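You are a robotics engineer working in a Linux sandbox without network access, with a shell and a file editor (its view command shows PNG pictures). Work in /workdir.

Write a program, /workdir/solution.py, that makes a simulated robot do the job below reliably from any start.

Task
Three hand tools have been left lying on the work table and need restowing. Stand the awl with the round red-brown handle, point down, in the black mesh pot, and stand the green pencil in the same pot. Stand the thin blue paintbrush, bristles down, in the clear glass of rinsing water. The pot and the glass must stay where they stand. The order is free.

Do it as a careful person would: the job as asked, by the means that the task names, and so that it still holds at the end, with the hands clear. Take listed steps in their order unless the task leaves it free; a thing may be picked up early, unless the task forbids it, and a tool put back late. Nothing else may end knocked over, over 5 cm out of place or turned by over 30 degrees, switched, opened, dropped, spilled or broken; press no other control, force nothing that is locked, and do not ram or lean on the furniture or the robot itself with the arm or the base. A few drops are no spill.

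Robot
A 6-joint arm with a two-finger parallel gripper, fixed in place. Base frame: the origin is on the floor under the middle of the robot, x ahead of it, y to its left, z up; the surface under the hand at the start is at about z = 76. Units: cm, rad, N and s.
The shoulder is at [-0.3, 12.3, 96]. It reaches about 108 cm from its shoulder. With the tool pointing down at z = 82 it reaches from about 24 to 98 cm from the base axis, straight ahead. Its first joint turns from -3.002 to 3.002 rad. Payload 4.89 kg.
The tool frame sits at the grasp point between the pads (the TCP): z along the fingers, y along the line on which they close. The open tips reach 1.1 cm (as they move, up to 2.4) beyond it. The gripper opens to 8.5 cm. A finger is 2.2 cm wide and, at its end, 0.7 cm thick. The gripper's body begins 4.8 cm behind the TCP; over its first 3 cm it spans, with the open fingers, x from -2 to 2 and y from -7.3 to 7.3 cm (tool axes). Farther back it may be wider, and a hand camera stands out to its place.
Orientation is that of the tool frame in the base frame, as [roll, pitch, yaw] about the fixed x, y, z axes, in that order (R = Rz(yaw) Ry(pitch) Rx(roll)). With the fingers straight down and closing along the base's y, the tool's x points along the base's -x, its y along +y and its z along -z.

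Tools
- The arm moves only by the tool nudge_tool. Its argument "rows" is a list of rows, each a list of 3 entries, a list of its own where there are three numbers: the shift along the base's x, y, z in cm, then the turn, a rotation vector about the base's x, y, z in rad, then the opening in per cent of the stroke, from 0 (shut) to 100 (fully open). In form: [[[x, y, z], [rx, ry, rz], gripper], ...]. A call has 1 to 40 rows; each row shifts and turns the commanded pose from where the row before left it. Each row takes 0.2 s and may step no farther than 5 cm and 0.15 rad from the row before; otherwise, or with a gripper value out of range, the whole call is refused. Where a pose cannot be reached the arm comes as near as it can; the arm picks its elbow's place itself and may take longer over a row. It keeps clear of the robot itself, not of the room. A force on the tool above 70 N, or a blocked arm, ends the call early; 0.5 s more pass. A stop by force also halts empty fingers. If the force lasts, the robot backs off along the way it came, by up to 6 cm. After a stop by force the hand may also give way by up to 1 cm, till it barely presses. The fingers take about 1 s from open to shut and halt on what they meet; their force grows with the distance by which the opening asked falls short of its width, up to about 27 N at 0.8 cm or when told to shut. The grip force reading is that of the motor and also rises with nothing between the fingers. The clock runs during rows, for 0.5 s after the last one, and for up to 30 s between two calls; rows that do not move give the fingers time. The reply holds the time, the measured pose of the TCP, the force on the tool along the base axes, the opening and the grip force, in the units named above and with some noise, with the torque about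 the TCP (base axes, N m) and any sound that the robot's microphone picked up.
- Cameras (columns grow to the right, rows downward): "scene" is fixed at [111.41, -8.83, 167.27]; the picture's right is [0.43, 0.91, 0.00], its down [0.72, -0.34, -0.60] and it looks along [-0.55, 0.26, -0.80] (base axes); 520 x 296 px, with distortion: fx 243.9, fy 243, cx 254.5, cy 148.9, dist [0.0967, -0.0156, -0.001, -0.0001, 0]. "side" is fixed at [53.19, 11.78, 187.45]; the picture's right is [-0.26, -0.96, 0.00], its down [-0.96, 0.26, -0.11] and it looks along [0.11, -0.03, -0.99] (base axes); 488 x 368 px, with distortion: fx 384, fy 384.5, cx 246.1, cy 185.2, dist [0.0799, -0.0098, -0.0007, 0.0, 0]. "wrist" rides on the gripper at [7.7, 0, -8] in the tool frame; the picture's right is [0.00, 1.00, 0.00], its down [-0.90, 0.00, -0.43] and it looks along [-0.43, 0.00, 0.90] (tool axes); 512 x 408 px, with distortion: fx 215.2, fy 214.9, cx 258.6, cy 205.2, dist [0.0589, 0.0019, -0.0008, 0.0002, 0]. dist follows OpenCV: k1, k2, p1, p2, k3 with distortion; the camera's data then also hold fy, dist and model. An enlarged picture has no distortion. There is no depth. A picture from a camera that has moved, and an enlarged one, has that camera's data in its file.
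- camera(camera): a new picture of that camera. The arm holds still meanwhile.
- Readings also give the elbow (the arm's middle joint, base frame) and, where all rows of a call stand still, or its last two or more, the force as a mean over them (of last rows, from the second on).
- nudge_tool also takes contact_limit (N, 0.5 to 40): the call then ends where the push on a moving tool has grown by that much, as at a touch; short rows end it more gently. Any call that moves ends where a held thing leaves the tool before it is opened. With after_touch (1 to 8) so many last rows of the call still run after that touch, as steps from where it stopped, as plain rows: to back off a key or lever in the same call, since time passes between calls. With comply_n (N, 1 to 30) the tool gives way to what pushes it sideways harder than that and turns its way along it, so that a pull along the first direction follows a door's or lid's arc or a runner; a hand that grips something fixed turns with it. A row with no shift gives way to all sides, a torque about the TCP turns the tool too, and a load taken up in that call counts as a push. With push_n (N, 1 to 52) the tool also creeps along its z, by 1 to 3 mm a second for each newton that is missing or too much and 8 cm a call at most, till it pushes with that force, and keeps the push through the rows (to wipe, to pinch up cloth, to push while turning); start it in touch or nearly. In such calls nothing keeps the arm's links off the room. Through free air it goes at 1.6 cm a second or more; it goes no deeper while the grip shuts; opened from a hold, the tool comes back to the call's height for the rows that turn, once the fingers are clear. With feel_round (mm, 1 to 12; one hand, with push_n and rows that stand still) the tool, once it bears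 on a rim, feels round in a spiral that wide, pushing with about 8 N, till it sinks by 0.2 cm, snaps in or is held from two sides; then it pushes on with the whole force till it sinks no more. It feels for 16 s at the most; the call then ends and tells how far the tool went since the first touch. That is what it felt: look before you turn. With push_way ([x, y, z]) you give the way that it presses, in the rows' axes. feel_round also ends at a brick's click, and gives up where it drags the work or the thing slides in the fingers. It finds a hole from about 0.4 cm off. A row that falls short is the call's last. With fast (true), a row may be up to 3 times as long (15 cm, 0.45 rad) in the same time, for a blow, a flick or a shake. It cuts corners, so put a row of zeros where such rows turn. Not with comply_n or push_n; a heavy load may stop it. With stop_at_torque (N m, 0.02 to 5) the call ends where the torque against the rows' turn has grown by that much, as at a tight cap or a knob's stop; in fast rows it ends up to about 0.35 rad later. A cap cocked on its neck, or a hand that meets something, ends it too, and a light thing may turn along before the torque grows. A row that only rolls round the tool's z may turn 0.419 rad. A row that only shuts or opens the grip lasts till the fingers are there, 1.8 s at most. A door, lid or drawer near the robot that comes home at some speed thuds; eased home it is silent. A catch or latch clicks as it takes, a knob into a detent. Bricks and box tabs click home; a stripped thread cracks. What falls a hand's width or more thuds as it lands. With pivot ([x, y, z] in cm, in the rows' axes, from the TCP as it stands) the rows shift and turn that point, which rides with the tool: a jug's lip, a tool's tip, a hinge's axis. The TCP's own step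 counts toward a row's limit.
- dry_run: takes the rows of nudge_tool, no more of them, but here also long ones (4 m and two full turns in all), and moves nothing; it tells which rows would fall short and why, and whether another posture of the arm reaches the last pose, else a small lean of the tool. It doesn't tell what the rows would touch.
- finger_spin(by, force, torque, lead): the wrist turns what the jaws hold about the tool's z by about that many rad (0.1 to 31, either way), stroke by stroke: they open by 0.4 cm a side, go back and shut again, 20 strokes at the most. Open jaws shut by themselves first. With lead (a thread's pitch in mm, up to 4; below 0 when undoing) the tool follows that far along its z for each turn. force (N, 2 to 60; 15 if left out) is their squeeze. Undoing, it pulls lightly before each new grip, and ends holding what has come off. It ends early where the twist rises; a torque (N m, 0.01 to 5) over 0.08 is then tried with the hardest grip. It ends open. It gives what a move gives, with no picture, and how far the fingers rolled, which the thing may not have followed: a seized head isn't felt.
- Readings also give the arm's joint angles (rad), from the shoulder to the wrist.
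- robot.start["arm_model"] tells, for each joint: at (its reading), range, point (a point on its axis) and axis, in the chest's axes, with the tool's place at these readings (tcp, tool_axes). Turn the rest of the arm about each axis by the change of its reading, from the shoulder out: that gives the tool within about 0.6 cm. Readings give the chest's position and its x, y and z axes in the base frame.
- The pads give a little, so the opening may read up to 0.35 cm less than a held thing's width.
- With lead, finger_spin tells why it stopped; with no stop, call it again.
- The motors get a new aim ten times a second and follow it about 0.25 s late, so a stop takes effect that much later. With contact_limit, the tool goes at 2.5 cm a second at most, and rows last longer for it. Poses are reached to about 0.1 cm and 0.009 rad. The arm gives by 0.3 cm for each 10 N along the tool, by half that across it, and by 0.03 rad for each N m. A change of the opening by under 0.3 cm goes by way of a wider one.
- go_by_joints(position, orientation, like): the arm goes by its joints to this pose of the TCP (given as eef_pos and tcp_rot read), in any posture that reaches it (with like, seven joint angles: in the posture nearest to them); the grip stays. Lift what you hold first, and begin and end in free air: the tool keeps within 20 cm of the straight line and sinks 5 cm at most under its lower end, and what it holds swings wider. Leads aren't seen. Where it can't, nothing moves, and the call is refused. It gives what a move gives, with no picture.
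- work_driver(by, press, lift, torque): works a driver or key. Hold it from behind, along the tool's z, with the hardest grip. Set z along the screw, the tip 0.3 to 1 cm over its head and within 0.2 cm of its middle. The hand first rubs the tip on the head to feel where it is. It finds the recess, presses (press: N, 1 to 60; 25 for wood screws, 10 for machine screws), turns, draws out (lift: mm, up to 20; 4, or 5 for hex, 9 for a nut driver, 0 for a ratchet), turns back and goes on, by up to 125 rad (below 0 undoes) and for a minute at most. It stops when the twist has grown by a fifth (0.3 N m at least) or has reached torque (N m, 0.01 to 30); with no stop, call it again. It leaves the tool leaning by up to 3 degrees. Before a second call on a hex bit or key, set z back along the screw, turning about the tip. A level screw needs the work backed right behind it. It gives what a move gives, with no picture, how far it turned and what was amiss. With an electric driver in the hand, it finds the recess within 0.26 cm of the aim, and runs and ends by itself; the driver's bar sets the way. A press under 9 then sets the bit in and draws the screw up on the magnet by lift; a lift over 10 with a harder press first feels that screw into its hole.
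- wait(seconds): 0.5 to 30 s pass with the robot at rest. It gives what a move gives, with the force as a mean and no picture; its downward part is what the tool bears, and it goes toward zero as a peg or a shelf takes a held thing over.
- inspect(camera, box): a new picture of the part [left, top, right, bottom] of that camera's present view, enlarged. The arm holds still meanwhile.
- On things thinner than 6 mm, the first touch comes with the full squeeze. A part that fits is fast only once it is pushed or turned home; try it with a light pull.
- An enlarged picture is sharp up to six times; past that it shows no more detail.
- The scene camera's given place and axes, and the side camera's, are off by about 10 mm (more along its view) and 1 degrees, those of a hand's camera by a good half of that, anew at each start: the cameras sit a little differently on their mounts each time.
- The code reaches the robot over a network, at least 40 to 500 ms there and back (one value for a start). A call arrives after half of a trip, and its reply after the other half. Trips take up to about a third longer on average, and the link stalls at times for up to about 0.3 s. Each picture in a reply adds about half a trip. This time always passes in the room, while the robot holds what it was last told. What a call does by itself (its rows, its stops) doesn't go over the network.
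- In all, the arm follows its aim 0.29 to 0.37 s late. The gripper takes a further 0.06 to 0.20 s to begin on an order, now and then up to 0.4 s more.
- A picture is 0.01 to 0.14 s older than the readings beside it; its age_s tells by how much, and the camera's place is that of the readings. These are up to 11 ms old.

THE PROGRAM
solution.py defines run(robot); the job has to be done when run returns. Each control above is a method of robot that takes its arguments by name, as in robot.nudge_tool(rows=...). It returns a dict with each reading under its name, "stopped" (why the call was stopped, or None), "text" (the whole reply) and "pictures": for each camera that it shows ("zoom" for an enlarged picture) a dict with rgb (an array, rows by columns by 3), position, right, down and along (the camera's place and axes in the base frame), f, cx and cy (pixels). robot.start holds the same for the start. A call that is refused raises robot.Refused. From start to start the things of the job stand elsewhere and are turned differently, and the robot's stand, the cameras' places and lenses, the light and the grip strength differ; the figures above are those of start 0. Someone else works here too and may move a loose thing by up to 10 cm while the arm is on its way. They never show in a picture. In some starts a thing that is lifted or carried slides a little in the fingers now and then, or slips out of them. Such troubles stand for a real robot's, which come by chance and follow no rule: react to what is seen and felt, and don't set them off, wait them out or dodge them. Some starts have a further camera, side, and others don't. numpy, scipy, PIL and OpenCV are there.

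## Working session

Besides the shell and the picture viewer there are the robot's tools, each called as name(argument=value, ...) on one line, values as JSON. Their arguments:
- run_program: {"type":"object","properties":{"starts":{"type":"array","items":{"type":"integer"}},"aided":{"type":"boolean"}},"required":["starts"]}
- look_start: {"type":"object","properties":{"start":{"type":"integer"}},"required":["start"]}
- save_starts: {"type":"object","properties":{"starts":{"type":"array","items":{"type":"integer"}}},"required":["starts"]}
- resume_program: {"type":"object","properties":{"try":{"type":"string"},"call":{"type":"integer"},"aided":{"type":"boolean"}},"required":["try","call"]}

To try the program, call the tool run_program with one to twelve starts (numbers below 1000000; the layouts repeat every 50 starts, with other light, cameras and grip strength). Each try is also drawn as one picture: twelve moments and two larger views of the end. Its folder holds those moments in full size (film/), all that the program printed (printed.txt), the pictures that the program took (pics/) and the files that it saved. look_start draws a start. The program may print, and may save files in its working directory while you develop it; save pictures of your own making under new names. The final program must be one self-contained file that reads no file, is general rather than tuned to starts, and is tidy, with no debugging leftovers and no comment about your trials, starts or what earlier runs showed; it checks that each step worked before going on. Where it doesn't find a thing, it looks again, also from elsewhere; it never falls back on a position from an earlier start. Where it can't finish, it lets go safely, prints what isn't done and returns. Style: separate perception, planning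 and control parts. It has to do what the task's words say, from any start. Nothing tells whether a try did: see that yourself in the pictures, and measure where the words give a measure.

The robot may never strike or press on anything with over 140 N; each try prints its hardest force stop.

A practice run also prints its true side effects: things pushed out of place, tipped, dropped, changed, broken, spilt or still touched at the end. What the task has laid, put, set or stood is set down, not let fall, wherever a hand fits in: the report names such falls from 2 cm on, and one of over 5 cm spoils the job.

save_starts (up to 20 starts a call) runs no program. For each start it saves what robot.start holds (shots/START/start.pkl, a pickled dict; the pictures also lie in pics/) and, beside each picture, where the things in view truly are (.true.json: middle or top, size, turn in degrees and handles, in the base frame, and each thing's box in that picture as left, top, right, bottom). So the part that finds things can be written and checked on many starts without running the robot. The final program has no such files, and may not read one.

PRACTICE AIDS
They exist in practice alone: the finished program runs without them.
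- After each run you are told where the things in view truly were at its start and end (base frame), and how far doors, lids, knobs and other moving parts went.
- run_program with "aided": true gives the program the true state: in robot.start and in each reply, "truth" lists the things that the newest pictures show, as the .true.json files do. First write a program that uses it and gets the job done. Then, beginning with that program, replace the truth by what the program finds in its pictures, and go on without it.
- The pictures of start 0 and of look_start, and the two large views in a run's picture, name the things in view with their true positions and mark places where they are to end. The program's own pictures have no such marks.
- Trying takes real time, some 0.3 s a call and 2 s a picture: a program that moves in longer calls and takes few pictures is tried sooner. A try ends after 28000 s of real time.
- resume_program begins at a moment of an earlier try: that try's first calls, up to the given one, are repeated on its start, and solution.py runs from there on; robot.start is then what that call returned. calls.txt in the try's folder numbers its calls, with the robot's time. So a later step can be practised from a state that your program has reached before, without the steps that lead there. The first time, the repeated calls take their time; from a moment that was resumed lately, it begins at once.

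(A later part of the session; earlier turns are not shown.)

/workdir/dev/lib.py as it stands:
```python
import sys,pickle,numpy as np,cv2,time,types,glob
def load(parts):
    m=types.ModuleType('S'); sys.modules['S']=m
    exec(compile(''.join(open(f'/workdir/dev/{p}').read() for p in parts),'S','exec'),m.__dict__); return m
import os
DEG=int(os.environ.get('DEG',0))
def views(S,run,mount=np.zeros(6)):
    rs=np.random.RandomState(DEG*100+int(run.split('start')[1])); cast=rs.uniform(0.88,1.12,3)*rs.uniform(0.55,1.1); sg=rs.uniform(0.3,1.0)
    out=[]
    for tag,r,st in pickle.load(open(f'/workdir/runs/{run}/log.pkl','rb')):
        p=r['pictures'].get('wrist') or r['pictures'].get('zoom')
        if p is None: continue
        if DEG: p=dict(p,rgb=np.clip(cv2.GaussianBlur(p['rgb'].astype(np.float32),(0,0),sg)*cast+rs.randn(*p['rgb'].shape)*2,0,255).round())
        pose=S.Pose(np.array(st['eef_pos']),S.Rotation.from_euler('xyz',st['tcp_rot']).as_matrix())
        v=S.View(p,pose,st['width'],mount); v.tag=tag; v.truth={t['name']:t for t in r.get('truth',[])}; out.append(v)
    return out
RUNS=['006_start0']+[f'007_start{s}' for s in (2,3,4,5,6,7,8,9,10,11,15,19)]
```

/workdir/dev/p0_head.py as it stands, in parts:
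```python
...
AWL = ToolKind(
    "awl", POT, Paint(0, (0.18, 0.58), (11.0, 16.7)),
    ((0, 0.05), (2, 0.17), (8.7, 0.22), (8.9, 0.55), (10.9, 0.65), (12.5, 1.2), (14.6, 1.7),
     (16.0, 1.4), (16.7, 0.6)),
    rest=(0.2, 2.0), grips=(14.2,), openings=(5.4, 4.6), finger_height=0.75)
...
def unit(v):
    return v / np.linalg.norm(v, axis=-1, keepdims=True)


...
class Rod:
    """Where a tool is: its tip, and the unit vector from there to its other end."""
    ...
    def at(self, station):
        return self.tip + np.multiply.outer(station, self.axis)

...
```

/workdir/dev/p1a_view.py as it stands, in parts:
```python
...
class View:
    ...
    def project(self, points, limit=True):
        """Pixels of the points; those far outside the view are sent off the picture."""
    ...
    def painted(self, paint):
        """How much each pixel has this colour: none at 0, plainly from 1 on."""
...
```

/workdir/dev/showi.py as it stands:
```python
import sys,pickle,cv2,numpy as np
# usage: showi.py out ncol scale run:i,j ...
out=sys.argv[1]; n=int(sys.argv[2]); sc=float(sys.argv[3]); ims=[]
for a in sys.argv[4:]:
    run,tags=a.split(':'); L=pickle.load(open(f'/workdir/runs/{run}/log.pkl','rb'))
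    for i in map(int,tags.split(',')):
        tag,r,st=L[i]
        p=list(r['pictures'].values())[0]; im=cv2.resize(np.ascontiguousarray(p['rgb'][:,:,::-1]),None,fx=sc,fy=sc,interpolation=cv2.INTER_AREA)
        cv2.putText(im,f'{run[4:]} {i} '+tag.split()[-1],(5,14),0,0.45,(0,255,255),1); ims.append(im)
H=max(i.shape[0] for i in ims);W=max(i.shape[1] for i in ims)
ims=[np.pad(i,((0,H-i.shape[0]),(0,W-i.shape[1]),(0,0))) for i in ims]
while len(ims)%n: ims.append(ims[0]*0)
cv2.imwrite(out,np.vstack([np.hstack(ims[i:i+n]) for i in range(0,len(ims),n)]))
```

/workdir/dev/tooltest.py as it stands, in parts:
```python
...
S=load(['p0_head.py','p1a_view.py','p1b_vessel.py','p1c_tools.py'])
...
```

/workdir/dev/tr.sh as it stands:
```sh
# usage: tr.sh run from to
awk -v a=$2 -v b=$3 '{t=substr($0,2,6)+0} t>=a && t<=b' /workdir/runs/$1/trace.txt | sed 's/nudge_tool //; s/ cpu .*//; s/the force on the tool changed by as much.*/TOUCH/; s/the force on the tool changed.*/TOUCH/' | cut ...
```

View /workdir/dev/m1.png

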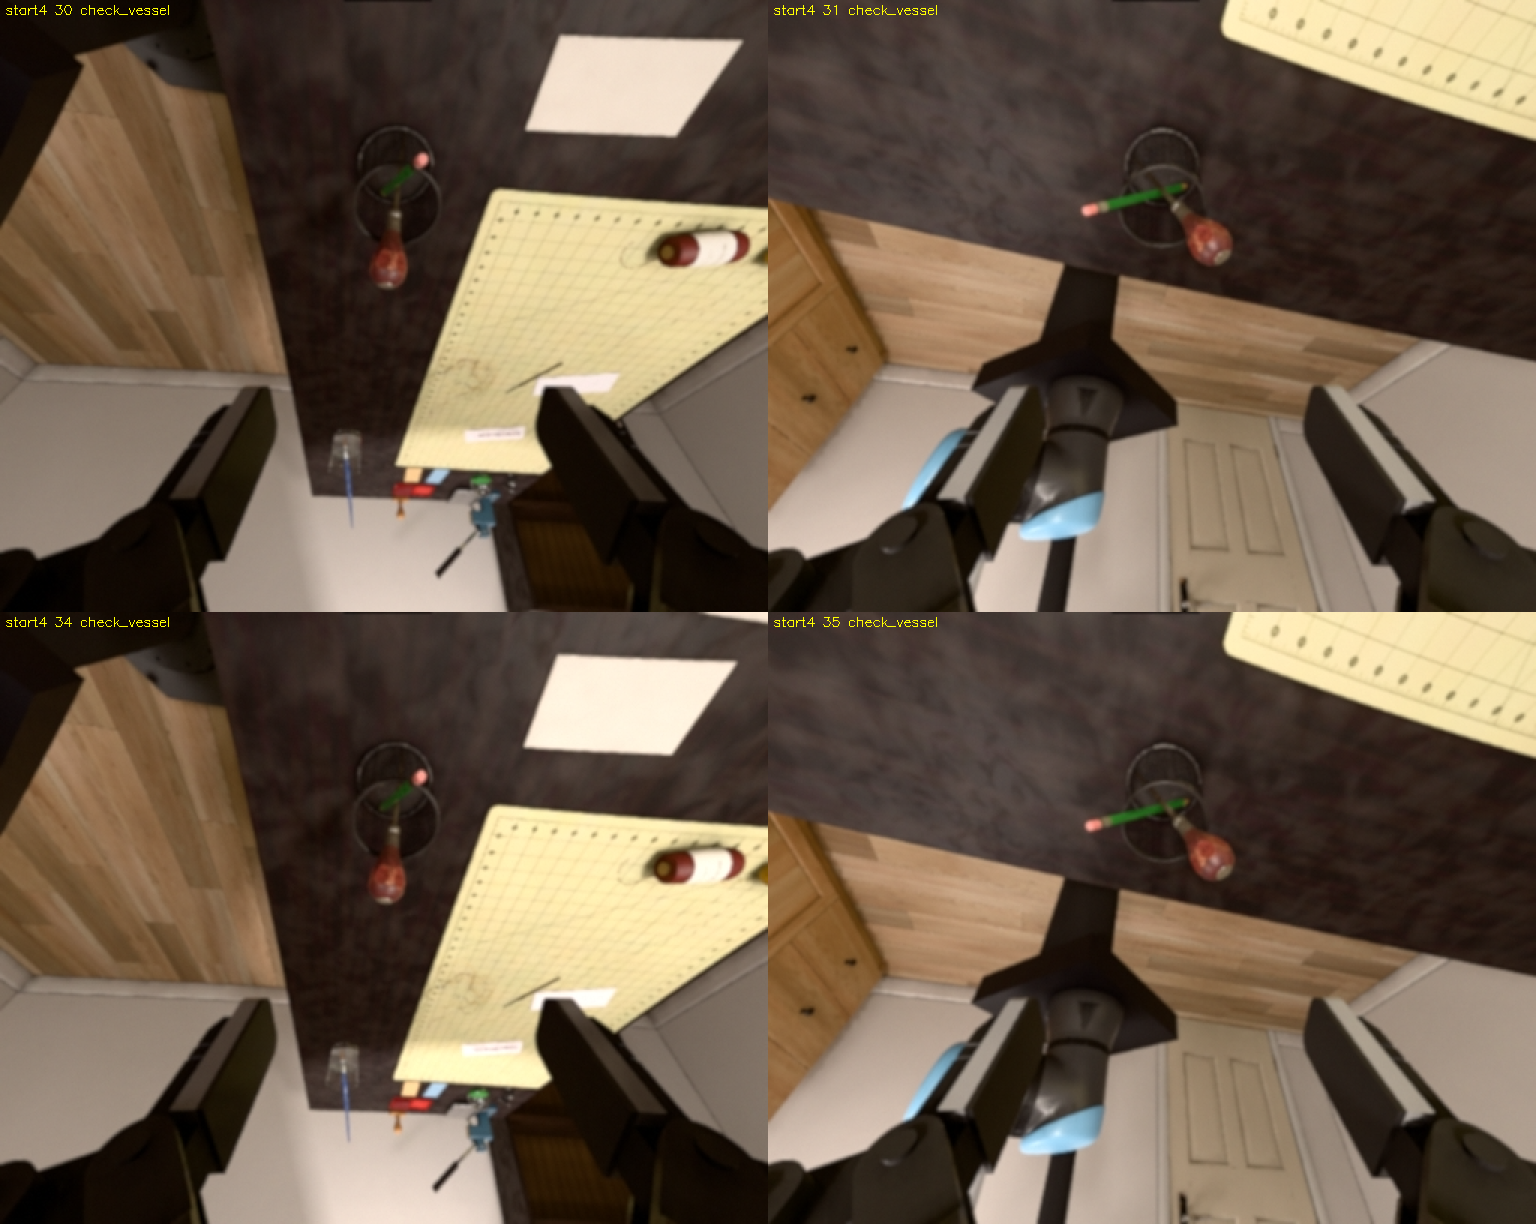

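```bash
cd /workdir; cat runs/011_start7/printed.txt | uniq -c; sh dev/tr.sh 011_start7 95 330 190 | grep -v "\['travel'" | head -150
```

```text
      1 Setback: the paintbrush is no longer held
      1 The paintbrush has left the fingers
      1 Setback: the paintbrush is no longer held
      1 The paintbrush has left the fingers
      1 Setback: the awl was not found
      2 Setback: the arm cannot follow a move
      1 Setback: the arm did not get to its viewpoints
      2 Setback: the awl was not found
      1 Setback: the arm cannot follow a move
      1 Setback: there is no clear way for a move
      1 Setback: the arm did not get to its viewpoints
      2 Setback: the awl was not found
      3 Setback: the table has been searched in vain
      1 Setback: the arm cannot follow a move
      1 Setback: the arm did not get to its viewpoints
[  96.3] ['pick_up'] 1 [48.56, 13.75, 78.59] w 0.77 f [-0.4, -0.7, -0.9]  
[  97.9] ['pick_up'] 4 [48.68, 13.42, 90.46] w 0.69 f [0.5, 0.7, 0.7]  
[ 101.5] PICTURE 16 stand_up line_up
[ 101.5]     TRUTH held pencil [33.9, 32.3, 100.4] believed [33.89 32.21 99.7 ]
[ 101.5]     fit_held pencil score 0.34 mid [33.8 32.4 99.7] axis [-0.03  0.13  0.99] tip moved [-0.27  0.52 -0.09]
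[ 101.5]     rim_in_view 1.0
[ 101.5]     find_rims [(0.6, [32.42, 37.16, 85.56])]
[ 101.5]     find_rims [(0.61, [32.41, 37.17, 85.56]), (0.37, [33.63, 52.4, 85.56]), (0.3, [41.0, 33.19, 85.56])]
[ 106.5] ['stand_up'] 3 [32.77, 36.95, 98.33] w 0.69 f [-0.2, 0.1, -1.0]  
[ 106.5] PICTURE 17 stand_up stand_up
[ 106.5]     TRUTH held pencil [32.5, 38.1, 93.0] believed [32.47 38.12 92.25]
[ 106.5]     rim_in_view 1.0
[ 106.5]     find_rims [(0.56, [32.41, 37.19, 85.56])]
[ 106.5]     find_rims [(0.58, [32.41, 37.2, 85.56]), (0.36, [18.37, 29.62, 85.56]), (0.35, [39.76, 33.5, 85.56])]
[ 110.3] ['stand_up'] 4 [33.0, 35.19, 92.24] w 0.69 f [-0.1, -0.2, 0.8]  
[ 113.1] ['stand_up'] 11 [33.08, 35.25, 90.18] w 0.69 f [-0.5, -0.7, 0.8] stopped in row 11: TOUCH
[ 116.0] ['stand_up'] 4 [31.91, 39.42, 89.77] w 0.69 f [-0.7, 0.4, 0.0]  
[ 117.3] ['stand_up'] 1 [31.92, 39.42, 89.78] w 2.66 f [0.0, -0.1, 0.3]  
[ 118.5] wait ['stand_up'] 0 [31.92, 39.42, 89.78] w 2.66 f [0.3, 0.2, 0.8]  
[ 120.5] ['stand_up'] 6 [32.36, 37.87, 99.28] w 2.66 f [1.0, 0.1, 0.0]  
[ 122.4] ['check_vessel'] 1 [32.35, 37.87, 99.3] w 8.55 f [0.2, 0.0, 0.2]  
[ 124.2] PICTURE 18 check_vessel check_vessel
[ 128.1] PICTURE 19 check_vessel check_vessel
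[ 128.1]     find_rims [(0.61, [32.49, 37.13, 85.56]), (0.25, [49.42, 43.3, 85.56]), (0.21, [41.13, 52.48, 85.56])]
[ 128.1]     find_standing pencil score 0.47 mid [32.1 38.4 83.5] axis [-0.15  0.54  0.83]
[ 128.1]     find_standing awl score -0.09 mid [32.6 39.  83.6] axis [0.45 0.21 0.87]
[ 131.2] ['hover_over', 'pick_up'] 1 [38.51, 36.67, 109.09] w 3.05 f [-0.2, 0.2, 0.0]  
[ 136.1] PICTURE 20 pick_up hover_over
[ 136.1]     find_lying ['paintbrush score 0.45 mid [70.9  0.5 76.4] axis [-0.94  0.33  0.  ]', 'paintbrush score 0.29 mid [73.8 -0.5 76.4] axis [-0.94  0.33  0.  ]']
[ 136.1]     rim_in_view 0.0
[ 136.1]     rim_in_view 0.2
[ 138.0] ['hover_over', 'pick_up'] 1 [69.52, 1.01, 90.44] w 3.05 f [-0.2, -0.8, -0.3]  
[ 143.5] ['reach_down', 'pick_up'] 6 [69.32, 0.85, 79.59] w 3.05 f [-0.1, 0.1, 0.5]  
[ 145.6] ['reach_down', 'pick_up'] 7 [69.64, 0.99, 78.5] w 3.05 f [0.6, 0.2, 1.6] stopped in row 7: TOUCH
[ 146.6] ['reach_down', 'pick_up'] 1 [69.64, 0.99, 78.5] w 3.05 f [0.1, 0.1, -0.3]  
[ 146.6] PICTURE 21 pick_up pick_up
[ 148.6] ['pick_up'] 1 [69.63, 0.97, 78.55] w 0.82 f [-0.6, -1.3, 3.2]  
[ 150.1] ['pick_up'] 4 [69.58, 0.95, 90.53] w 0.0 f [-0.4, 0.1, -0.5]  
[ 150.1] >>> Setback: the paintbrush is no longer held
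[ 151.8] wait ['recover'] 0 [69.59, 0.94, 90.52] w 0.0 f [0.4, 0.0, -0.4]  
[ 151.8] >>> The paintbrush has left the fingers
[ 153.4] ['recover'] 1 [69.59, 0.94, 90.52] w 2.01 f [-1.0, 0.3, 0.1]  
[ 156.1] ['recover'] 3 [67.1, 1.89, 94.63] w 2.01 f [0.5, -1.1, 1.0]  
[ 158.2] ['search'] 1 [67.12, 1.89, 94.63] w 8.49 f [-0.7, 0.9, -0.4]  
[ 162.2] PICTURE 22 search search
[ 166.9] PICTURE 23 search search
[ 166.9]     find_lying ['paintbrush score 0.54 mid [71.8  0.2 76.4] axis [-0.95  0.32  0.  ]', 'paintbrush score 0.48 mid [73.1 -0.2 76.4] axis [-0.95  0.32  0.  ]']
[ 170.4] ['hover_over', 'pick_up'] 1 [62.83, 0.41, 104.46] w 2.97 f [0.3, 0.2, -0.2]  
[ 177.1] PICTURE 24 pick_up hover_over
[ 177.1]     find_lying ['paintbrush score 0.45 mid [71.8  0.1 76.4] axis [-0.95  0.31  0.  ]', 'paintbrush score 0.32 mid [74.2 -0.7 76.4] axis [-0.95  0.33  0.  ]']
[ 177.1]     rim_in_view 0.0
[ 177.1]     rim_in_view 0.28
[ 179.1] ['hover_over', 'pick_up'] 1 [70.42, 0.52, 90.56] w 2.97 f [0.6, -0.6, 0.6]  
[ 184.7] ['reach_down', 'pick_up'] 6 [70.47, 0.52, 79.84] w 2.97 f [-0.1, -0.1, 0.0]  
[ 186.9] ['reach_down', 'pick_up'] 8 [70.32, 0.57, 78.5] w 2.97 f [0.7, 0.5, 1.8] stopped in row 8: TOUCH
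[ 187.9] ['reach_down', 'pick_up'] 1 [70.32, 0.59, 78.62] w 2.97 f [0.1, 0.2, 1.0]  
[ 187.9] PICTURE 25 pick_up pick_up
[ 189.9] ['pick_up'] 1 [70.31, 0.6, 78.61] w 0.74 f [-0.1, -0.7, 0.1]  
[ 191.5] ['pick_up'] 4 [70.31, 0.38, 90.51] w 0.0 f [-0.2, 0.3, 0.1]  
[ 191.5] >>> Setback: the paintbrush is no longer held
[ 193.2] wait ['recover'] 0 [70.34, 0.38, 90.48] w 0.0 f [0.4, 0.4, 0.1]  
[ 193.2] >>> The paintbrush has left the fingers
[ 194.6] ['recover'] 1 [70.34, 0.38, 90.49] w 1.98 f [-0.1, 0.3, 0.8]  
[ 197.2] ['recover'] 3 [67.91, 1.25, 94.64] w 1.98 f [-0.7, -0.8, 0.4]  
[ 199.1] ['search'] 1 [67.92, 1.26, 94.62] w 8.51 f [0.9, -0.3, 0.2]  
[ 203.1] PICTURE 26 search search
[ 207.8] PICTURE 27 search search
[ 207.8]     find_lying ['paintbrush score 0.54 mid [69.7 -0.1 76.4] axis [-0.96  0.27  0.  ]', 'paintbrush score 0.46 mid [71.3 -0.5 76.4] axis [-0.96  0.27  0.  ]']
[ 211.5] ['hover_over', 'pick_up'] 1 [63.72, 0.02, 104.49] w 3.02 f [0.7, 0.1, 0.2]  
[ 217.9] PICTURE 28 pick_up hover_over
[ 217.9]     find_lying ['paintbrush score 0.45 mid [69.9 -0.2 76.4] axis [-0.96  0.27  0.  ]', 'paintbrush score 0.32 mid [72.2 -0.8 76.4] axis [-0.96  0.27  0.  ]']
[ 217.9]     rim_in_view 0.0
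[ 217.9]     rim_in_view -0.0
[ 220.1] ['hover_over', 'pick_up'] 1 [68.52, 0.28, 90.49] w 3.02 f [0.5, 0.0, 0.4]  
[ 225.8] ['reach_down', 'pick_up'] 6 [68.55, 0.36, 79.78] w 3.02 f [0.5, 0.6, -0.3]  
[ 228.1] ['reach_down', 'pick_up'] 8 [68.52, 0.24, 78.49] w 3.02 f [0.3, -0.2, 1.1] stopped in row 8: TOUCH
[ 229.1] ['reach_down', 'pick_up'] 1 [68.53, 0.23, 78.49] w 3.02 f [-0.1, -0.3, -0.7]  
[ 229.1] PICTURE 29 pick_up pick_up
[ 231.0] ['pick_up'] 1 [68.51, 0.24, 78.57] w 0.82 f [0.0, 0.0, 1.4]  
[ 232.6] ['pick_up'] 4 [68.57, 0.14, 90.76] w 0.82 f [-0.6, -0.5, -0.3]  
[ 238.3] PICTURE 30 stand_up line_up
[ 238.3]     TRUTH held art brush [89.7, -16.5, 101.5] believed [ 89.76 -16.55 101.46]
[ 238.3]     fit_held paintbrush score 0.28 mid [ 89.8 -16.5 101.5] axis [0.11 0.03 0.99] tip moved [ 0.62  0.18 -0.09]
[ 238.3]     rim_in_view 1.0
[ 238.3]     find_rims [(0.48, [93.12, -15.71, 85.09])]
[ 238.3]     find_rims [(0.48, [93.15, -15.72, 85.09]), (0.37, [109.58, -15.8, 85.09]), (0.26, [85.52, -11.23, 85.09])]
[ 243.2] ['stand_up'] 3 [93.03, -15.81, 95.91] w 0.82 f [0.4, 0.9, 0.4]  
[ 243.2] PICTURE 31 stand_up stand_up
[ 243.2]     TRUTH held art brush [94.7, -15.3, 94.2] believed [ 94.72 -15.35  94.17]
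[ 243.2]     rim_in_view 1.0
[ 243.2]     find_rims [(0.52, [93.13, -15.72, 85.09])]
[ 243.2]     find_rims [(0.52, [93.15, -15.71, 85.09]), (0.38, [108.72, -16.24, 85.09]), (0.31, [85.81, -11.89, 85.09])]
[ 246.6] ['stand_up'] 3 [91.17, -16.28, 91.0] w 0.82 f [-1.1, -0.3, 0.4]  
[ 248.9] ['stand_up'] 10 [91.36, -16.35, 89.78] w 0.82 f [0.7, -1.2, 0.2] stopped in row 8: TOUCH
[ 251.7] ['stand_up'] 4 [95.6, -15.24, 89.1] w 0.82 f [0.1, 0.5, -0.7]  
[ 253.1] ['stand_up'] 1 [95.6, -15.24, 89.11] w 2.86 f [1.5, -0.3, 0.1]  
[ 254.3] wait ['stand_up'] 0 [95.6, -15.24, 89.12] w 2.86 f [-0.7, -0.8, -0.1]  
[ 256.3] ['stand_up'] 6 [94.06, -15.41, 98.9] w 2.86 f [0.5, -0.3, 1.0]  
[ 258.1] ['check_vessel'] 1 [94.06, -15.4, 98.91] w 8.52 f [-0.5, 0.4, 0.3]  
[ 260.2] PICTURE 32 check_vessel check_vessel
[ 264.7] PICTURE 33 check_vessel check_vessel
[ 264.7]     find_rims [(0.43, [93.05, -15.78, 85.09]), (0.19, [110.0, -19.08, 85.09]), (0.15, [85.68, 1.09, 85.09])]
[ 264.7]     find_standing paintbrush score 0.25 mid [ 96.5 -14.8  86.1] axis [0.56 0.18 0.81]
[ 267.0] ['hover_over', 'pick_up'] 1 [89.35, -11.27, 109.01] w 5.42 f [0.2, -0.6, 0.2]  
[ 277.7] PICTURE 34 pick_up hover_over
[ 277.7]     find_lying ['awl score 0.35 mid [83.8 31.5 77. ] axis [-0.5   0.86  0.11]', 'awl score -0.01 mid [73.3 15.4 77. ] axis [ 0.71 -0.7   0.11]']
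[ 277.7]     rim_in_view 0.0
[ 277.7]     rim_in_view 0.0
[ 279.7] ['hover_over', 'pick_up'] 1 [80.44, 37.25, 91.32] w 5.42 f [0.1, -0.6, 0.1]  
[ 286.3] ['reach_down', 'pick_up'] 6 [80.51, 37.29, 80.42] w 5.42 f [0.3, -0.1, -0.1]  
[ 288.1] ['reach_down', 'pick_up'] 5 [80.42, 37.2, 79.12] w 5.42 f [-0.1, 0.7, -0.7]  
[ 288.1] PICTURE 35 pick_up pick_up
[ 290.1] ['pick_up'] 1 [80.41, 37.2, 79.17] w 3.34 f [0.5, 0.5, 0.0]  
[ 291.8] ['pick_up'] 5 [80.45, 37.16, 91.31] w 3.34 f [0.8, -0.1, -0.5]  
[ 300.1] PICTURE 36 stand_up line_up
[ 300.1]     TRUTH held awl [28.3, 38.8, 100.4] believed [27.95 39.24 99.33]
[ 300.1]     fit_held awl score 0.29 mid [ 28.2  39.1 100.8] axis [ 0.12 -0.13  0.98] tip moved [ 0.33 -0.05  1.52]
[ 300.1]     rim_in_view 1.0
[ 300.1]     find_rims [(0.55, [32.62, 37.15, 85.56])]
[ 300.1]     find_rims [(0.56, [32.61, 37.16, 85.56]), (0.29, [37.56, 52.01, 85.56]), (0.28, [28.88, 40.67, 85.56])]
[ 305.0] ['stand_up'] 3 [31.68, 35.37, 97.34] w 3.23 f [-0.6, -0.5, -0.4]  
[ 305.0] PICTURE 37 stand_up stand_up
[ 305.0]     TRUTH held awl [32.2, 34.8, 91.4] believed [31.99 35.06 91.95]
[ 305.0]     rim_in_view 1.0
[ 305.0]     find_rims [(0.51, [32.67, 37.17, 85.56])]
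[ 305.0]     find_rims [(0.53, [32.66, 37.17, 85.56]), (0.34, [16.1, 31.12, 85.56]), (0.33, [36.1, 50.28, 85.56])]
[ 308.7] ['stand_up'] 4 [30.43, 36.78, 91.18] w 3.23 f [-0.3, -0.4, -0.2]  
[ 310.6] ['stand_up'] 10 [30.48, 36.65, 90.54] w 3.23 f [-0.3, 0.7, 0.6] stopped in row 5: TOUCH
[ 312.8] ['stand_up'] 4 [32.7, 34.49, 90.15] w 3.23 f [-0.5, -0.3, -0.5]  
[ 314.2] ['stand_up'] 1 [32.69, 34.5, 90.15] w 5.28 f [0.7, -0.9, -0.7]  
[ 315.4] wait ['stand_up'] 0 [32.69, 34.5, 90.14] w 5.28 f [0.3, 0.8, -0.9]  
[ 317.4] ['stand_up'] 6 [31.48, 35.76, 99.99] w 5.28 f [-0.3, 0.2, -0.1]  
[ 319.0] ['check_vessel'] 1 [31.47, 35.77, 99.99] w 8.52 f [0.2, -1.0, 0.2]  
[ 320.8] PICTURE 38 check_vessel check_vessel
[ 324.8] PICTURE 39 check_vessel check_vessel
[ 324.8]     find_rims [(0.43, [32.47, 37.25, 85.56]), (0.19, [37.79, 51.21, 85.56]), (0.17, [15.69, 31.34, 85.56])]
[ 324.8]     find_standing pencil score 0.45 mid [32.8 38.6 83.5] axis [-0.16  0.56  0.81]
[ 324.8]     find_standing awl score 0.19 mid [33.1 36.4 83.3] axis [ 0.28 -0.46  0.84]
```

```bash
cd /workdir; sh dev/tr.sh 011_start7 324 460 220 | grep -v "\['travel'" | head -60; echo; cat runs/011_start19/printed.txt; grep -n "find_rims\|find_standing\|>>>" runs/011_start19/trace.txt | cut -c1-170 | sed -n 8,24p
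```

```text
[ 324.8] PICTURE 39 check_vessel check_vessel
[ 324.8]     find_rims [(0.43, [32.47, 37.25, 85.56]), (0.19, [37.79, 51.21, 85.56]), (0.17, [15.69, 31.34, 85.56])]
[ 324.8]     find_standing pencil score 0.45 mid [32.8 38.6 83.5] axis [-0.16  0.56  0.81]
[ 324.8]     find_standing awl score 0.19 mid [33.1 36.4 83.3] axis [ 0.28 -0.46  0.84]
[ 332.3] PICTURE 40 check_all check_vessel
[ 336.8] PICTURE 41 check_all check_vessel
[ 336.8]     find_rims [(0.44, [93.09, -15.82, 85.09]), (0.18, [109.95, -19.03, 85.09]), (0.16, [85.63, 1.12, 85.09])]
[ 336.8]     find_standing paintbrush score 0.25 mid [ 96.4 -14.9  86.1] axis [0.57 0.18 0.8 ]
[ 343.7] PICTURE 42 check_all check_vessel
[ 347.6] PICTURE 43 check_all check_vessel
[ 347.6]     find_rims [(0.48, [32.42, 37.15, 85.56]), (0.24, [49.37, 43.26, 85.56]), (0.21, [41.11, 52.5, 85.56])]
[ 347.6]     find_standing pencil score 0.38 mid [32.7 38.6 83.5] axis [-0.15  0.53  0.83]
[ 347.6]     find_standing awl score 0.04 mid [33.9 36.6 83.5] axis [ 0.16 -0.52  0.84]
[ 350.1] PICTURE 44 search search
[ 354.1] PICTURE 45 search search
[ 354.1]     find_lying ['awl score 0.01 mid [32.7 47.  77. ] axis [ 0.27 -0.96  0.11]', 'awl score -0.03 mid [26.2 38.2 77. ] axis [ 0.37 -0.92  0.11]']
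[ 354.1] >>> Setback: the awl was not found
[ 357.1] wait ['recover'] 0 [33.47, 28.1, 104.37] w 8.52 f [0.5, -0.6, -0.5]  
[ 358.5] PICTURE 46 check_vessel check_vessel
[ 362.4] PICTURE 47 check_vessel check_vessel
[ 362.4]     find_rims [(0.47, [32.41, 37.19, 85.56]), (0.21, [41.04, 52.48, 85.56]), (0.21, [49.32, 43.25, 85.56])]
[ 362.4]     find_standing pencil score 0.39 mid [32.7 38.6 83.5] axis [-0.15  0.53  0.83]
[ 362.4]     find_standing awl score 0.03 mid [33.7 36.5 83.5] axis [ 0.18 -0.52  0.84]
[ 366.2] PICTURE 48 search survey
[ 371.9] PICTURE 49 search survey
[ 376.6] PICTURE 50 search survey
[ 379.5] PICTURE 51 search survey
[ 383.8] PICTURE 52 search survey
[ 386.9] PICTURE 53 search survey
[ 393.8] PICTURE 54 search survey
[ 399.9] PICTURE 55 search survey
[ 399.9]     find_lying ['awl score 0.10 mid [69.7 62.9 77. ] axis [-0.88 -0.46  0.11]', 'awl score 0.02 mid [15.1 16.4 77. ] axis [ 0.31 -0.95  0.11]']
[ 405.9] PICTURE 56 search search
[ 410.6] PICTURE 57 search search
[ 410.6]     find_lying ['awl score 0.00 mid [55.5 83.9 77. ] axis [-0.8   0.6   0.11]', 'awl score -0.01 mid [59.3 63.5 77. ] axis [ 0.81 -0.57  0.11]']
[ 410.6] >>> Setback: the arm cannot follow a move
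[ 414.0] wait ['recover', 'search'] 0 [61.24, 62.37, 105.43] w 8.52 f [-0.1, -0.2, 0.5]  
[ 414.0] >>> Setback: the arm cannot follow a move
[ 415.9] wait ['recover', 'search'] 0 [61.24, 62.37, 105.43] w 8.52 f [-0.5, 0.1, -1.6]  
[ 415.9] >>> Setback: the arm did not get to its viewpoints
[ 417.6] wait ['recover'] 0 [61.24, 62.37, 105.43] w 8.52 f [-0.2, -0.7, -0.4]  
[ 424.3] PICTURE 58 search search
[ 427.8] PICTURE 59 search search
[ 427.8]     find_lying ['awl score 0.13 mid [33.8  9.3 77. ] axis [ 0.72 -0.68  0.11]', 'awl score 0.13 mid [38.6  4.3 77. ] axis [ 0.71 -0.7   0.11]']
[ 427.8] >>> Setback: the awl was not found
[ 430.7] wait ['recover'] 0 [24.02, -21.02, 105.51] w 8.52 f [-0.2, -0.1, 0.2]  
[ 436.2] PICTURE 60 check_vessel check_vessel
[ 440.1] PICTURE 61 check_vessel check_vessel
[ 440.1]     find_rims [(0.43, [32.44, 37.25, 85.56]), (0.2, [37.77, 51.21, 85.56]), (0.18, [15.54, 31.35, 85.56])]
[ 440.1]     find_standing pencil score 0.44 mid [32.8 38.6 83.5] axis [-0.16  0.55  0.82]
[ 440.1]     find_standing awl score 0.19 mid [33.1 36.4 83.3] axis [ 0.27 -0.46  0.85]
[ 447.7] PICTURE 62 check_all check_vessel
[ 452.2] PICTURE 63 check_all check_vessel
[ 452.2]     find_rims [(0.45, [93.07, -15.8, 85.09]), (0.18, [109.99, -19.1, 85.09]), (0.15, [85.64, 1.08, 85.09])]
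[ 452.2]     find_standing paintbrush score 0.26 mid [ 96.5 -14.8  86.1] axis [0.56 0.18 0.81]
[ 459.3] PICTURE 64 check_all check_vessel

Setback: the paintbrush is not seen standing in the glass
42:[  82.7]     find_standing paintbrush score -0.23 mid [ 81.1 -13.2  86.6] axis [ 0.27 -0.48  0.83] cpu 0.49
61:[ 114.2]     find_rims [(0.6, [47.75, 15.25, 85.69])] cpu 0.02
62:[ 114.2]     find_rims [(0.6, [47.75, 15.29, 85.69]), (0.29, [46.6, 31.94, 85.69]), (0.26, [50.4, 22.08, 85.69])] cpu 0.05
68:[ 120.2]     find_rims [(0.63, [47.64, 15.18, 85.69])] cpu 0.02
69:[ 120.2]     find_rims [(0.63, [47.64, 15.2, 85.69]), (0.34, [30.75, 15.42, 85.69]), (0.32, [47.5, 30.79, 85.69])] cpu 0.05
81:[ 145.3]     find_rims [(0.6, [47.68, 15.29, 85.69]), (0.22, [38.06, -0.55, 85.69]), (0.21, [30.98, 6.13, 85.69])] cpu 0.11
82:[ 145.3]     find_standing pencil score 0.49 mid [47.5 16.9 83.7] axis [-0.16  0.56  0.81] cpu 0.38
83:[ 145.3]     find_standing awl score -0.09 mid [46.9 14.2 83.5] axis [-0.38 -0.43  0.82] cpu 0.44
102:[ 180.3]     find_rims [(0.4, [80.6, -9.25, 85.22])] cpu 0.02
103:[ 180.3]     find_rims [(0.39, [80.6, -9.22, 85.22]), (0.33, [67.27, 3.52, 85.22]), (0.23, [73.59, 7.65, 85.22])] cpu 0.06
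109:[ 186.7]     find_rims [(0.58, [80.52, -9.18, 85.22])] cpu 0.02
110:[ 186.7]     find_rims [(0.59, [80.52, -9.2, 85.22]), (0.35, [88.02, -11.56, 85.22]), (0.35, [73.14, -7.3, 85.22])] cpu 0.05
122:[ 212.1]     find_rims [(0.32, [80.46, -9.31, 85.22]), (0.24, [85.18, -11.04, 85.22]), (0.17, [95.95, -11.31, 85.22])] cpu 0.12
123:[ 212.1] >>> Setback: the paintbrush is not seen standing in the glass
142:[ 258.7]     find_rims [(0.45, [47.73, 15.49, 85.46]), (0.33, [80.5, -9.32, 85.46]), (0.23, [75.37, 61.31, 85.46])] cpu 2.42
147:[ 277.8]     find_rims [(0.34, [80.45, -9.43, 85.46])] cpu 0.06
150:[ 277.8]     find_rims [(0.35, [80.49, -9.38, 85.22]), (0.19, [94.13, -1.42, 85.22]), (0.18, [64.03, -24.51, 85.22])] cpu 0.11
```

```bash
cd /workdir; grep PICTURE runs/011_start19/trace.txt | sed -n 18,36p | tr '\n' ' '; python dev/showi.py dev/m1.png 3 1.0 011_start7:38,39,42,43 011_start19:22,23,24,25,35
```

```text
[ 120.2] PICTURE 17 stand_up stand_up [ 139.7] PICTURE 18 check_vessel check_vessel [ 145.3] PICTURE 19 check_vessel check_vessel [ 155.2] PICTURE 20 pick_up hover_over [ 168.1] PICTURE 21 pick_up pick_up [ 180.3] PICTURE 22 stand_up line_up [ 186.7] PICTURE 23 stand_up stand_up [ 206.5] PICTURE 24 check_vessel check_vessel [ 212.1] PICTURE 25 check_vessel check_vessel [ 220.6] PICTURE 26 survey survey [ 226.2] PICTURE 27 survey survey [ 230.0] PICTURE 28 survey survey [ 235.2] PICTURE 29 survey survey [ 239.1] PICTURE 30 survey survey [ 246.9] PICTURE 31 survey survey [ 253.8] PICTURE 32 survey survey [ 258.7] PICTURE 33 survey survey [ 272.4] PICTURE 34 survey identify_vessel [ 277.8] PICTURE 35 survey identify_vessel 
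```

View /workdir/dev/m1.png

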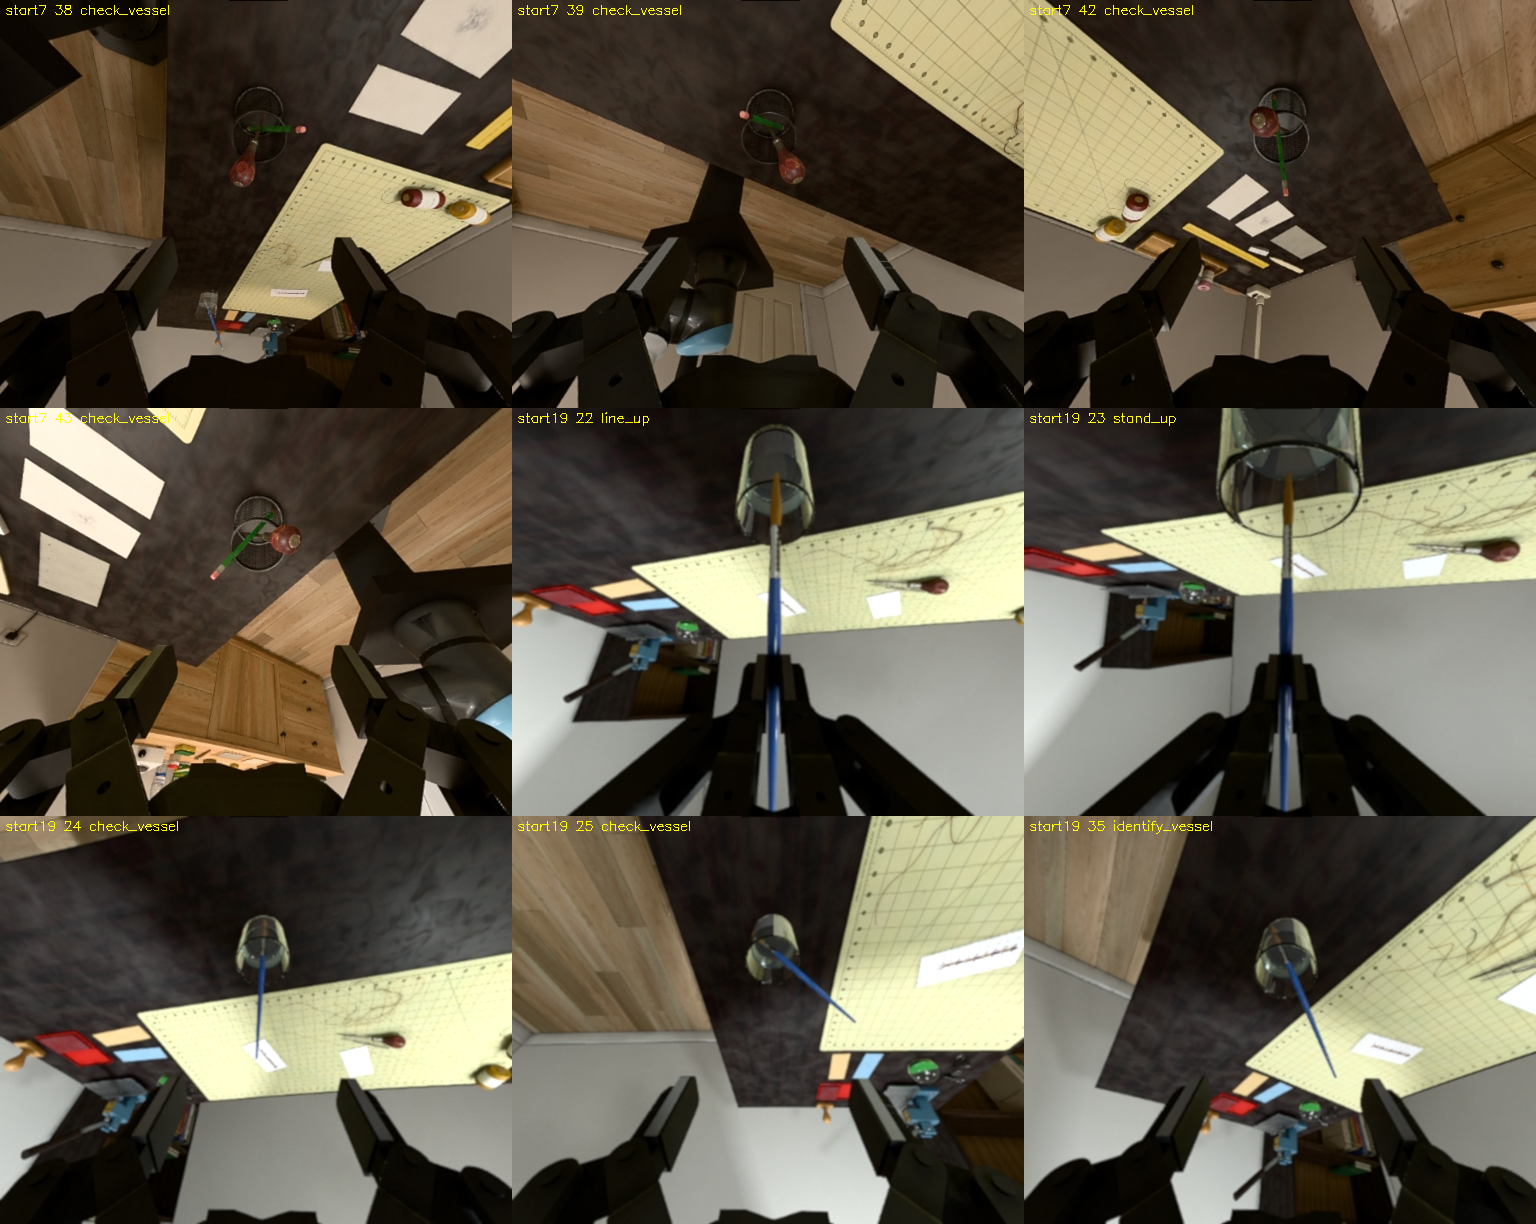

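```bash
cd /workdir; grep -n "find_lying\|PICTURE" runs/011_start4/trace.txt | cut -c1-190 | awk -F'[][]' '$2+0>235' | head -50; cat dev/tooltest.py | head -30
```

```text
175:[ 236.9] PICTURE 34 check_vessel check_vessel
177:[ 240.5] PICTURE 35 check_vessel check_vessel
182:[ 249.5] PICTURE 36 search survey
184:[ 253.1] PICTURE 37 search survey
186:[ 256.9] PICTURE 38 search survey
188:[ 261.3] PICTURE 39 search survey
190:[ 263.9] PICTURE 40 search survey
192:[ 268.0] PICTURE 41 search survey
194:[ 270.8] PICTURE 42 search survey
196:[ 277.4] PICTURE 43 search survey
197:[ 277.4]     find_lying ['awl score 0.05 mid [ 17.3 -14.1  77.1] axis [-0.09  0.99  0.11]', 'awl score 0.05 mid [74.3 58.4 77.1] axis [-0.42 -0.9   0.11]'] cpu 3.33
199:[ 286.0] PICTURE 44 search search
201:[ 289.1] PICTURE 45 search search
202:[ 289.1]     find_lying ['awl score 0.20 mid [38.4  7.1 77.1] axis [ 0.58 -0.81  0.11]', 'awl score 0.16 mid [34.5 11.  77.1] axis [ 0.59 -0.8   0.11]'] cpu 0.96
205:[ 297.3] PICTURE 46 pick_up hover_over
206:[ 297.3]     find_lying ['awl score 0.02 mid [ 18.1 -15.4  77.1] axis [-0.02  0.99  0.11]', 'awl score -0.05 mid [17.9 12.3 77.1] axis [ 0.08 -0.99  0.11]'] cpu 0.66
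211:[ 304.7] PICTURE 47 search search
213:[ 309.1] PICTURE 48 search search
214:[ 309.1]     find_lying ['awl score 0.20 mid [50.  34.4 77.1] axis [ 0.99 -0.08  0.11]', 'awl score 0.11 mid [45.9 32.3 77.1] axis [0.92 0.39 0.11]'] cpu 1.08
217:[ 317.0] PICTURE 49 pick_up hover_over
218:[ 317.0]     find_lying ['awl score 0.23 mid [36.8 28.9 77.1] axis [-0.23 -0.97  0.11]', 'awl score -0.07 mid [57.7  9.3 77.1] axis [-0.68  0.73  0.11]'] cpu 0.59
224:[ 321.8] PICTURE 50 pick_up hover_over
226:[ 321.8]     find_lying ['awl score 0.14 mid [38.1 34.1 77.1] axis [-0.61 -0.79  0.11]', 'awl score -0.01 mid [36.1 32.6 77.1] axis [-0.99  0.06  0.11]'] cpu 0.64
233:[ 330.7] PICTURE 51 search search
237:[ 336.0] PICTURE 52 search survey
239:[ 339.8] PICTURE 53 search survey
241:[ 343.6] PICTURE 54 search survey
243:[ 347.5] PICTURE 55 search survey
245:[ 350.8] PICTURE 56 search survey
247:[ 354.8] PICTURE 57 search survey
249:[ 358.2] PICTURE 58 search survey
251:[ 363.2] PICTURE 59 search survey
252:[ 363.2]     find_lying ['awl score 0.06 mid [ 89.1 -39.8  77.1] axis [-0.54  0.83  0.11]', 'awl score 0.03 mid [30.  31.3 77.1] axis [-0.97 -0.2   0.11]'] cpu 3.83
254:[ 373.7] PICTURE 60 search search
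256:[ 378.1] PICTURE 61 search search
257:[ 378.1]     find_lying ['awl score 0.10 mid [ 75.7 -29.6  77.1] axis [-0.74  0.66  0.11]', 'awl score 0.01 mid [104.2 -58.8  77.1] axis [-0.81  0.58  0.11]'] cpu 1.12
259:[ 385.9] PICTURE 62 search search
261:[ 389.3] PICTURE 63 search search
262:[ 389.3]     find_lying ['awl score 0.10 mid [41.2  5.5 77.1] axis [0.07 0.99 0.11]', 'awl score 0.02 mid [33.5 29.6 77.1] axis [-0.81 -0.57  0.11]'] cpu 1.09
264:[ 394.9] PICTURE 64 search search
266:[ 399.3] PICTURE 65 search search
267:[ 399.3]     find_lying ['awl score -0.01 mid [62.3 75.3 77.1] axis [-0.74  0.66  0.11]', 'awl score -0.03 mid [67.  57.3 77.1] axis [ 0.71 -0.7   0.11]'] cpu 1.18
271:[ 405.9] PICTURE 66 check_vessel check_vessel
273:[ 410.8] PICTURE 67 check_vessel check_vessel
278:[ 417.2] PICTURE 68 check_all check_vessel
280:[ 421.4] PICTURE 69 check_all check_vessel
286:[ 429.9] PICTURE 70 check_all check_vessel
290:[ 437.5] PICTURE 71 check_all check_vessel
292:[ 441.7] PICTURE 72 check_all check_vessel
296:[ 448.1] PICTURE 73 check_all check_vessel
from lib import *
S=load(['p0_head.py','p1a_view.py','p1b_vessel.py','p1c_tools.py'])
M=pickle.load(open('mounts.pkl','rb'))
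NAMES={'pencil':S.PENCIL,'art brush':S.BRUSH,'awl':S.AWL}
def true_rod(t):
    k=NAMES[t['name']]; y=np.radians(t['yaw']); p=np.radians(6 if k is S.AWL else 0)
    d=np.cos(p)*S.heading(y)-np.sin(p)*S.UP
    return S.Rod(k,np.array(t['centre'])+d*k.length/2,-d)
def err(r,t):
    if r.kind.either_end and r.axis@t.axis<0: r=r.reversed()
    d=r.middle-t.middle; side=np.cross(S.UP,t.axis)
    return f"{d@t.axis:5.2f} {d@side:5.2f} {np.degrees(np.arctan2(r.axis@side,r.axis@t.axis)):5.1f}"
if __name__=='__main__':
  for run in RUNS:
    V=views(S,run,M[run][0]); table=M[run][1]-0.27
    sv=[v for v in V if v.tag=='survey']; line=run[4:].ljust(8); t0=time.time()
    for nm,k in NAMES.items():
        T=[v.truth[nm] for v in sv if nm in v.truth]
        F=S.find_lying(sv,k,S.Patch(np.array([15,-55.]),np.array([120,70.]),0.18),table)
        t=true_rod(T[-1]); rest=[f.score for f in F if np.linalg.norm(f.rod.middle-F[0].rod.middle)>3]
        line+=f"| {F[0].score:.2f} ({max(rest,default=0):5.2f}) {err(F[0].rod,t)}"
    print(line,f'{time.time()-t0:.1f}s')
```

```bash
cd /workdir/dev; cat > drawrod.py <<'E'
from tooltest import *
def loadrun(run):
    m,t=pickle.load(open(f'/workdir/runs/{run}/mount.pkl','rb')); return views(S,run,m),t
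def draw(v,rods,paint=None):
    im=np.ascontiguousarray(v.rgb[:,:,::-1]).astype(np.uint8) if paint is None else cv2.cvtColor((np.clip(v.painted(paint),0,1.5)*170).astype(np.uint8),cv2.COLOR_GRAY2BGR)
    for r in rods:
        p=v.project(r.at(np.array([0,r.kind.paint.span[0],r.kind.length]))).astype(int)
        cv2.line(im,tuple(map(int,p[0])),tuple(map(int,p[1])),(255,255,0),1); cv2.line(im,tuple(map(int,p[1])),tuple(map(int,p[2])),(0,255,0),1)
    return im
if __name__=='__main__':
    V,t=loadrun('011_start4'); ims=[]
    def rod(mid,ax): ax=S.unit(np.array(ax,float)); return S.Rod(S.AWL,np.array(mid)-ax*16.7/2,ax)
    for i,r in ((44,rod([38.4,7.1,77.1],[.58,-.81,.11])),(45,rod([38.4,7.1,77.1],[.58,-.81,.11])),(47,rod([50,34.4,77.1],[.99,-.08,.11]))):
        ims.append(np.vstack([draw(V[i],[r]),draw(V[i],[r],S.AWL.paint)]))
    cv2.imwrite('m1.png',np.hstack(ims))
E
python drawrod.py
```

```text
(no output)
```

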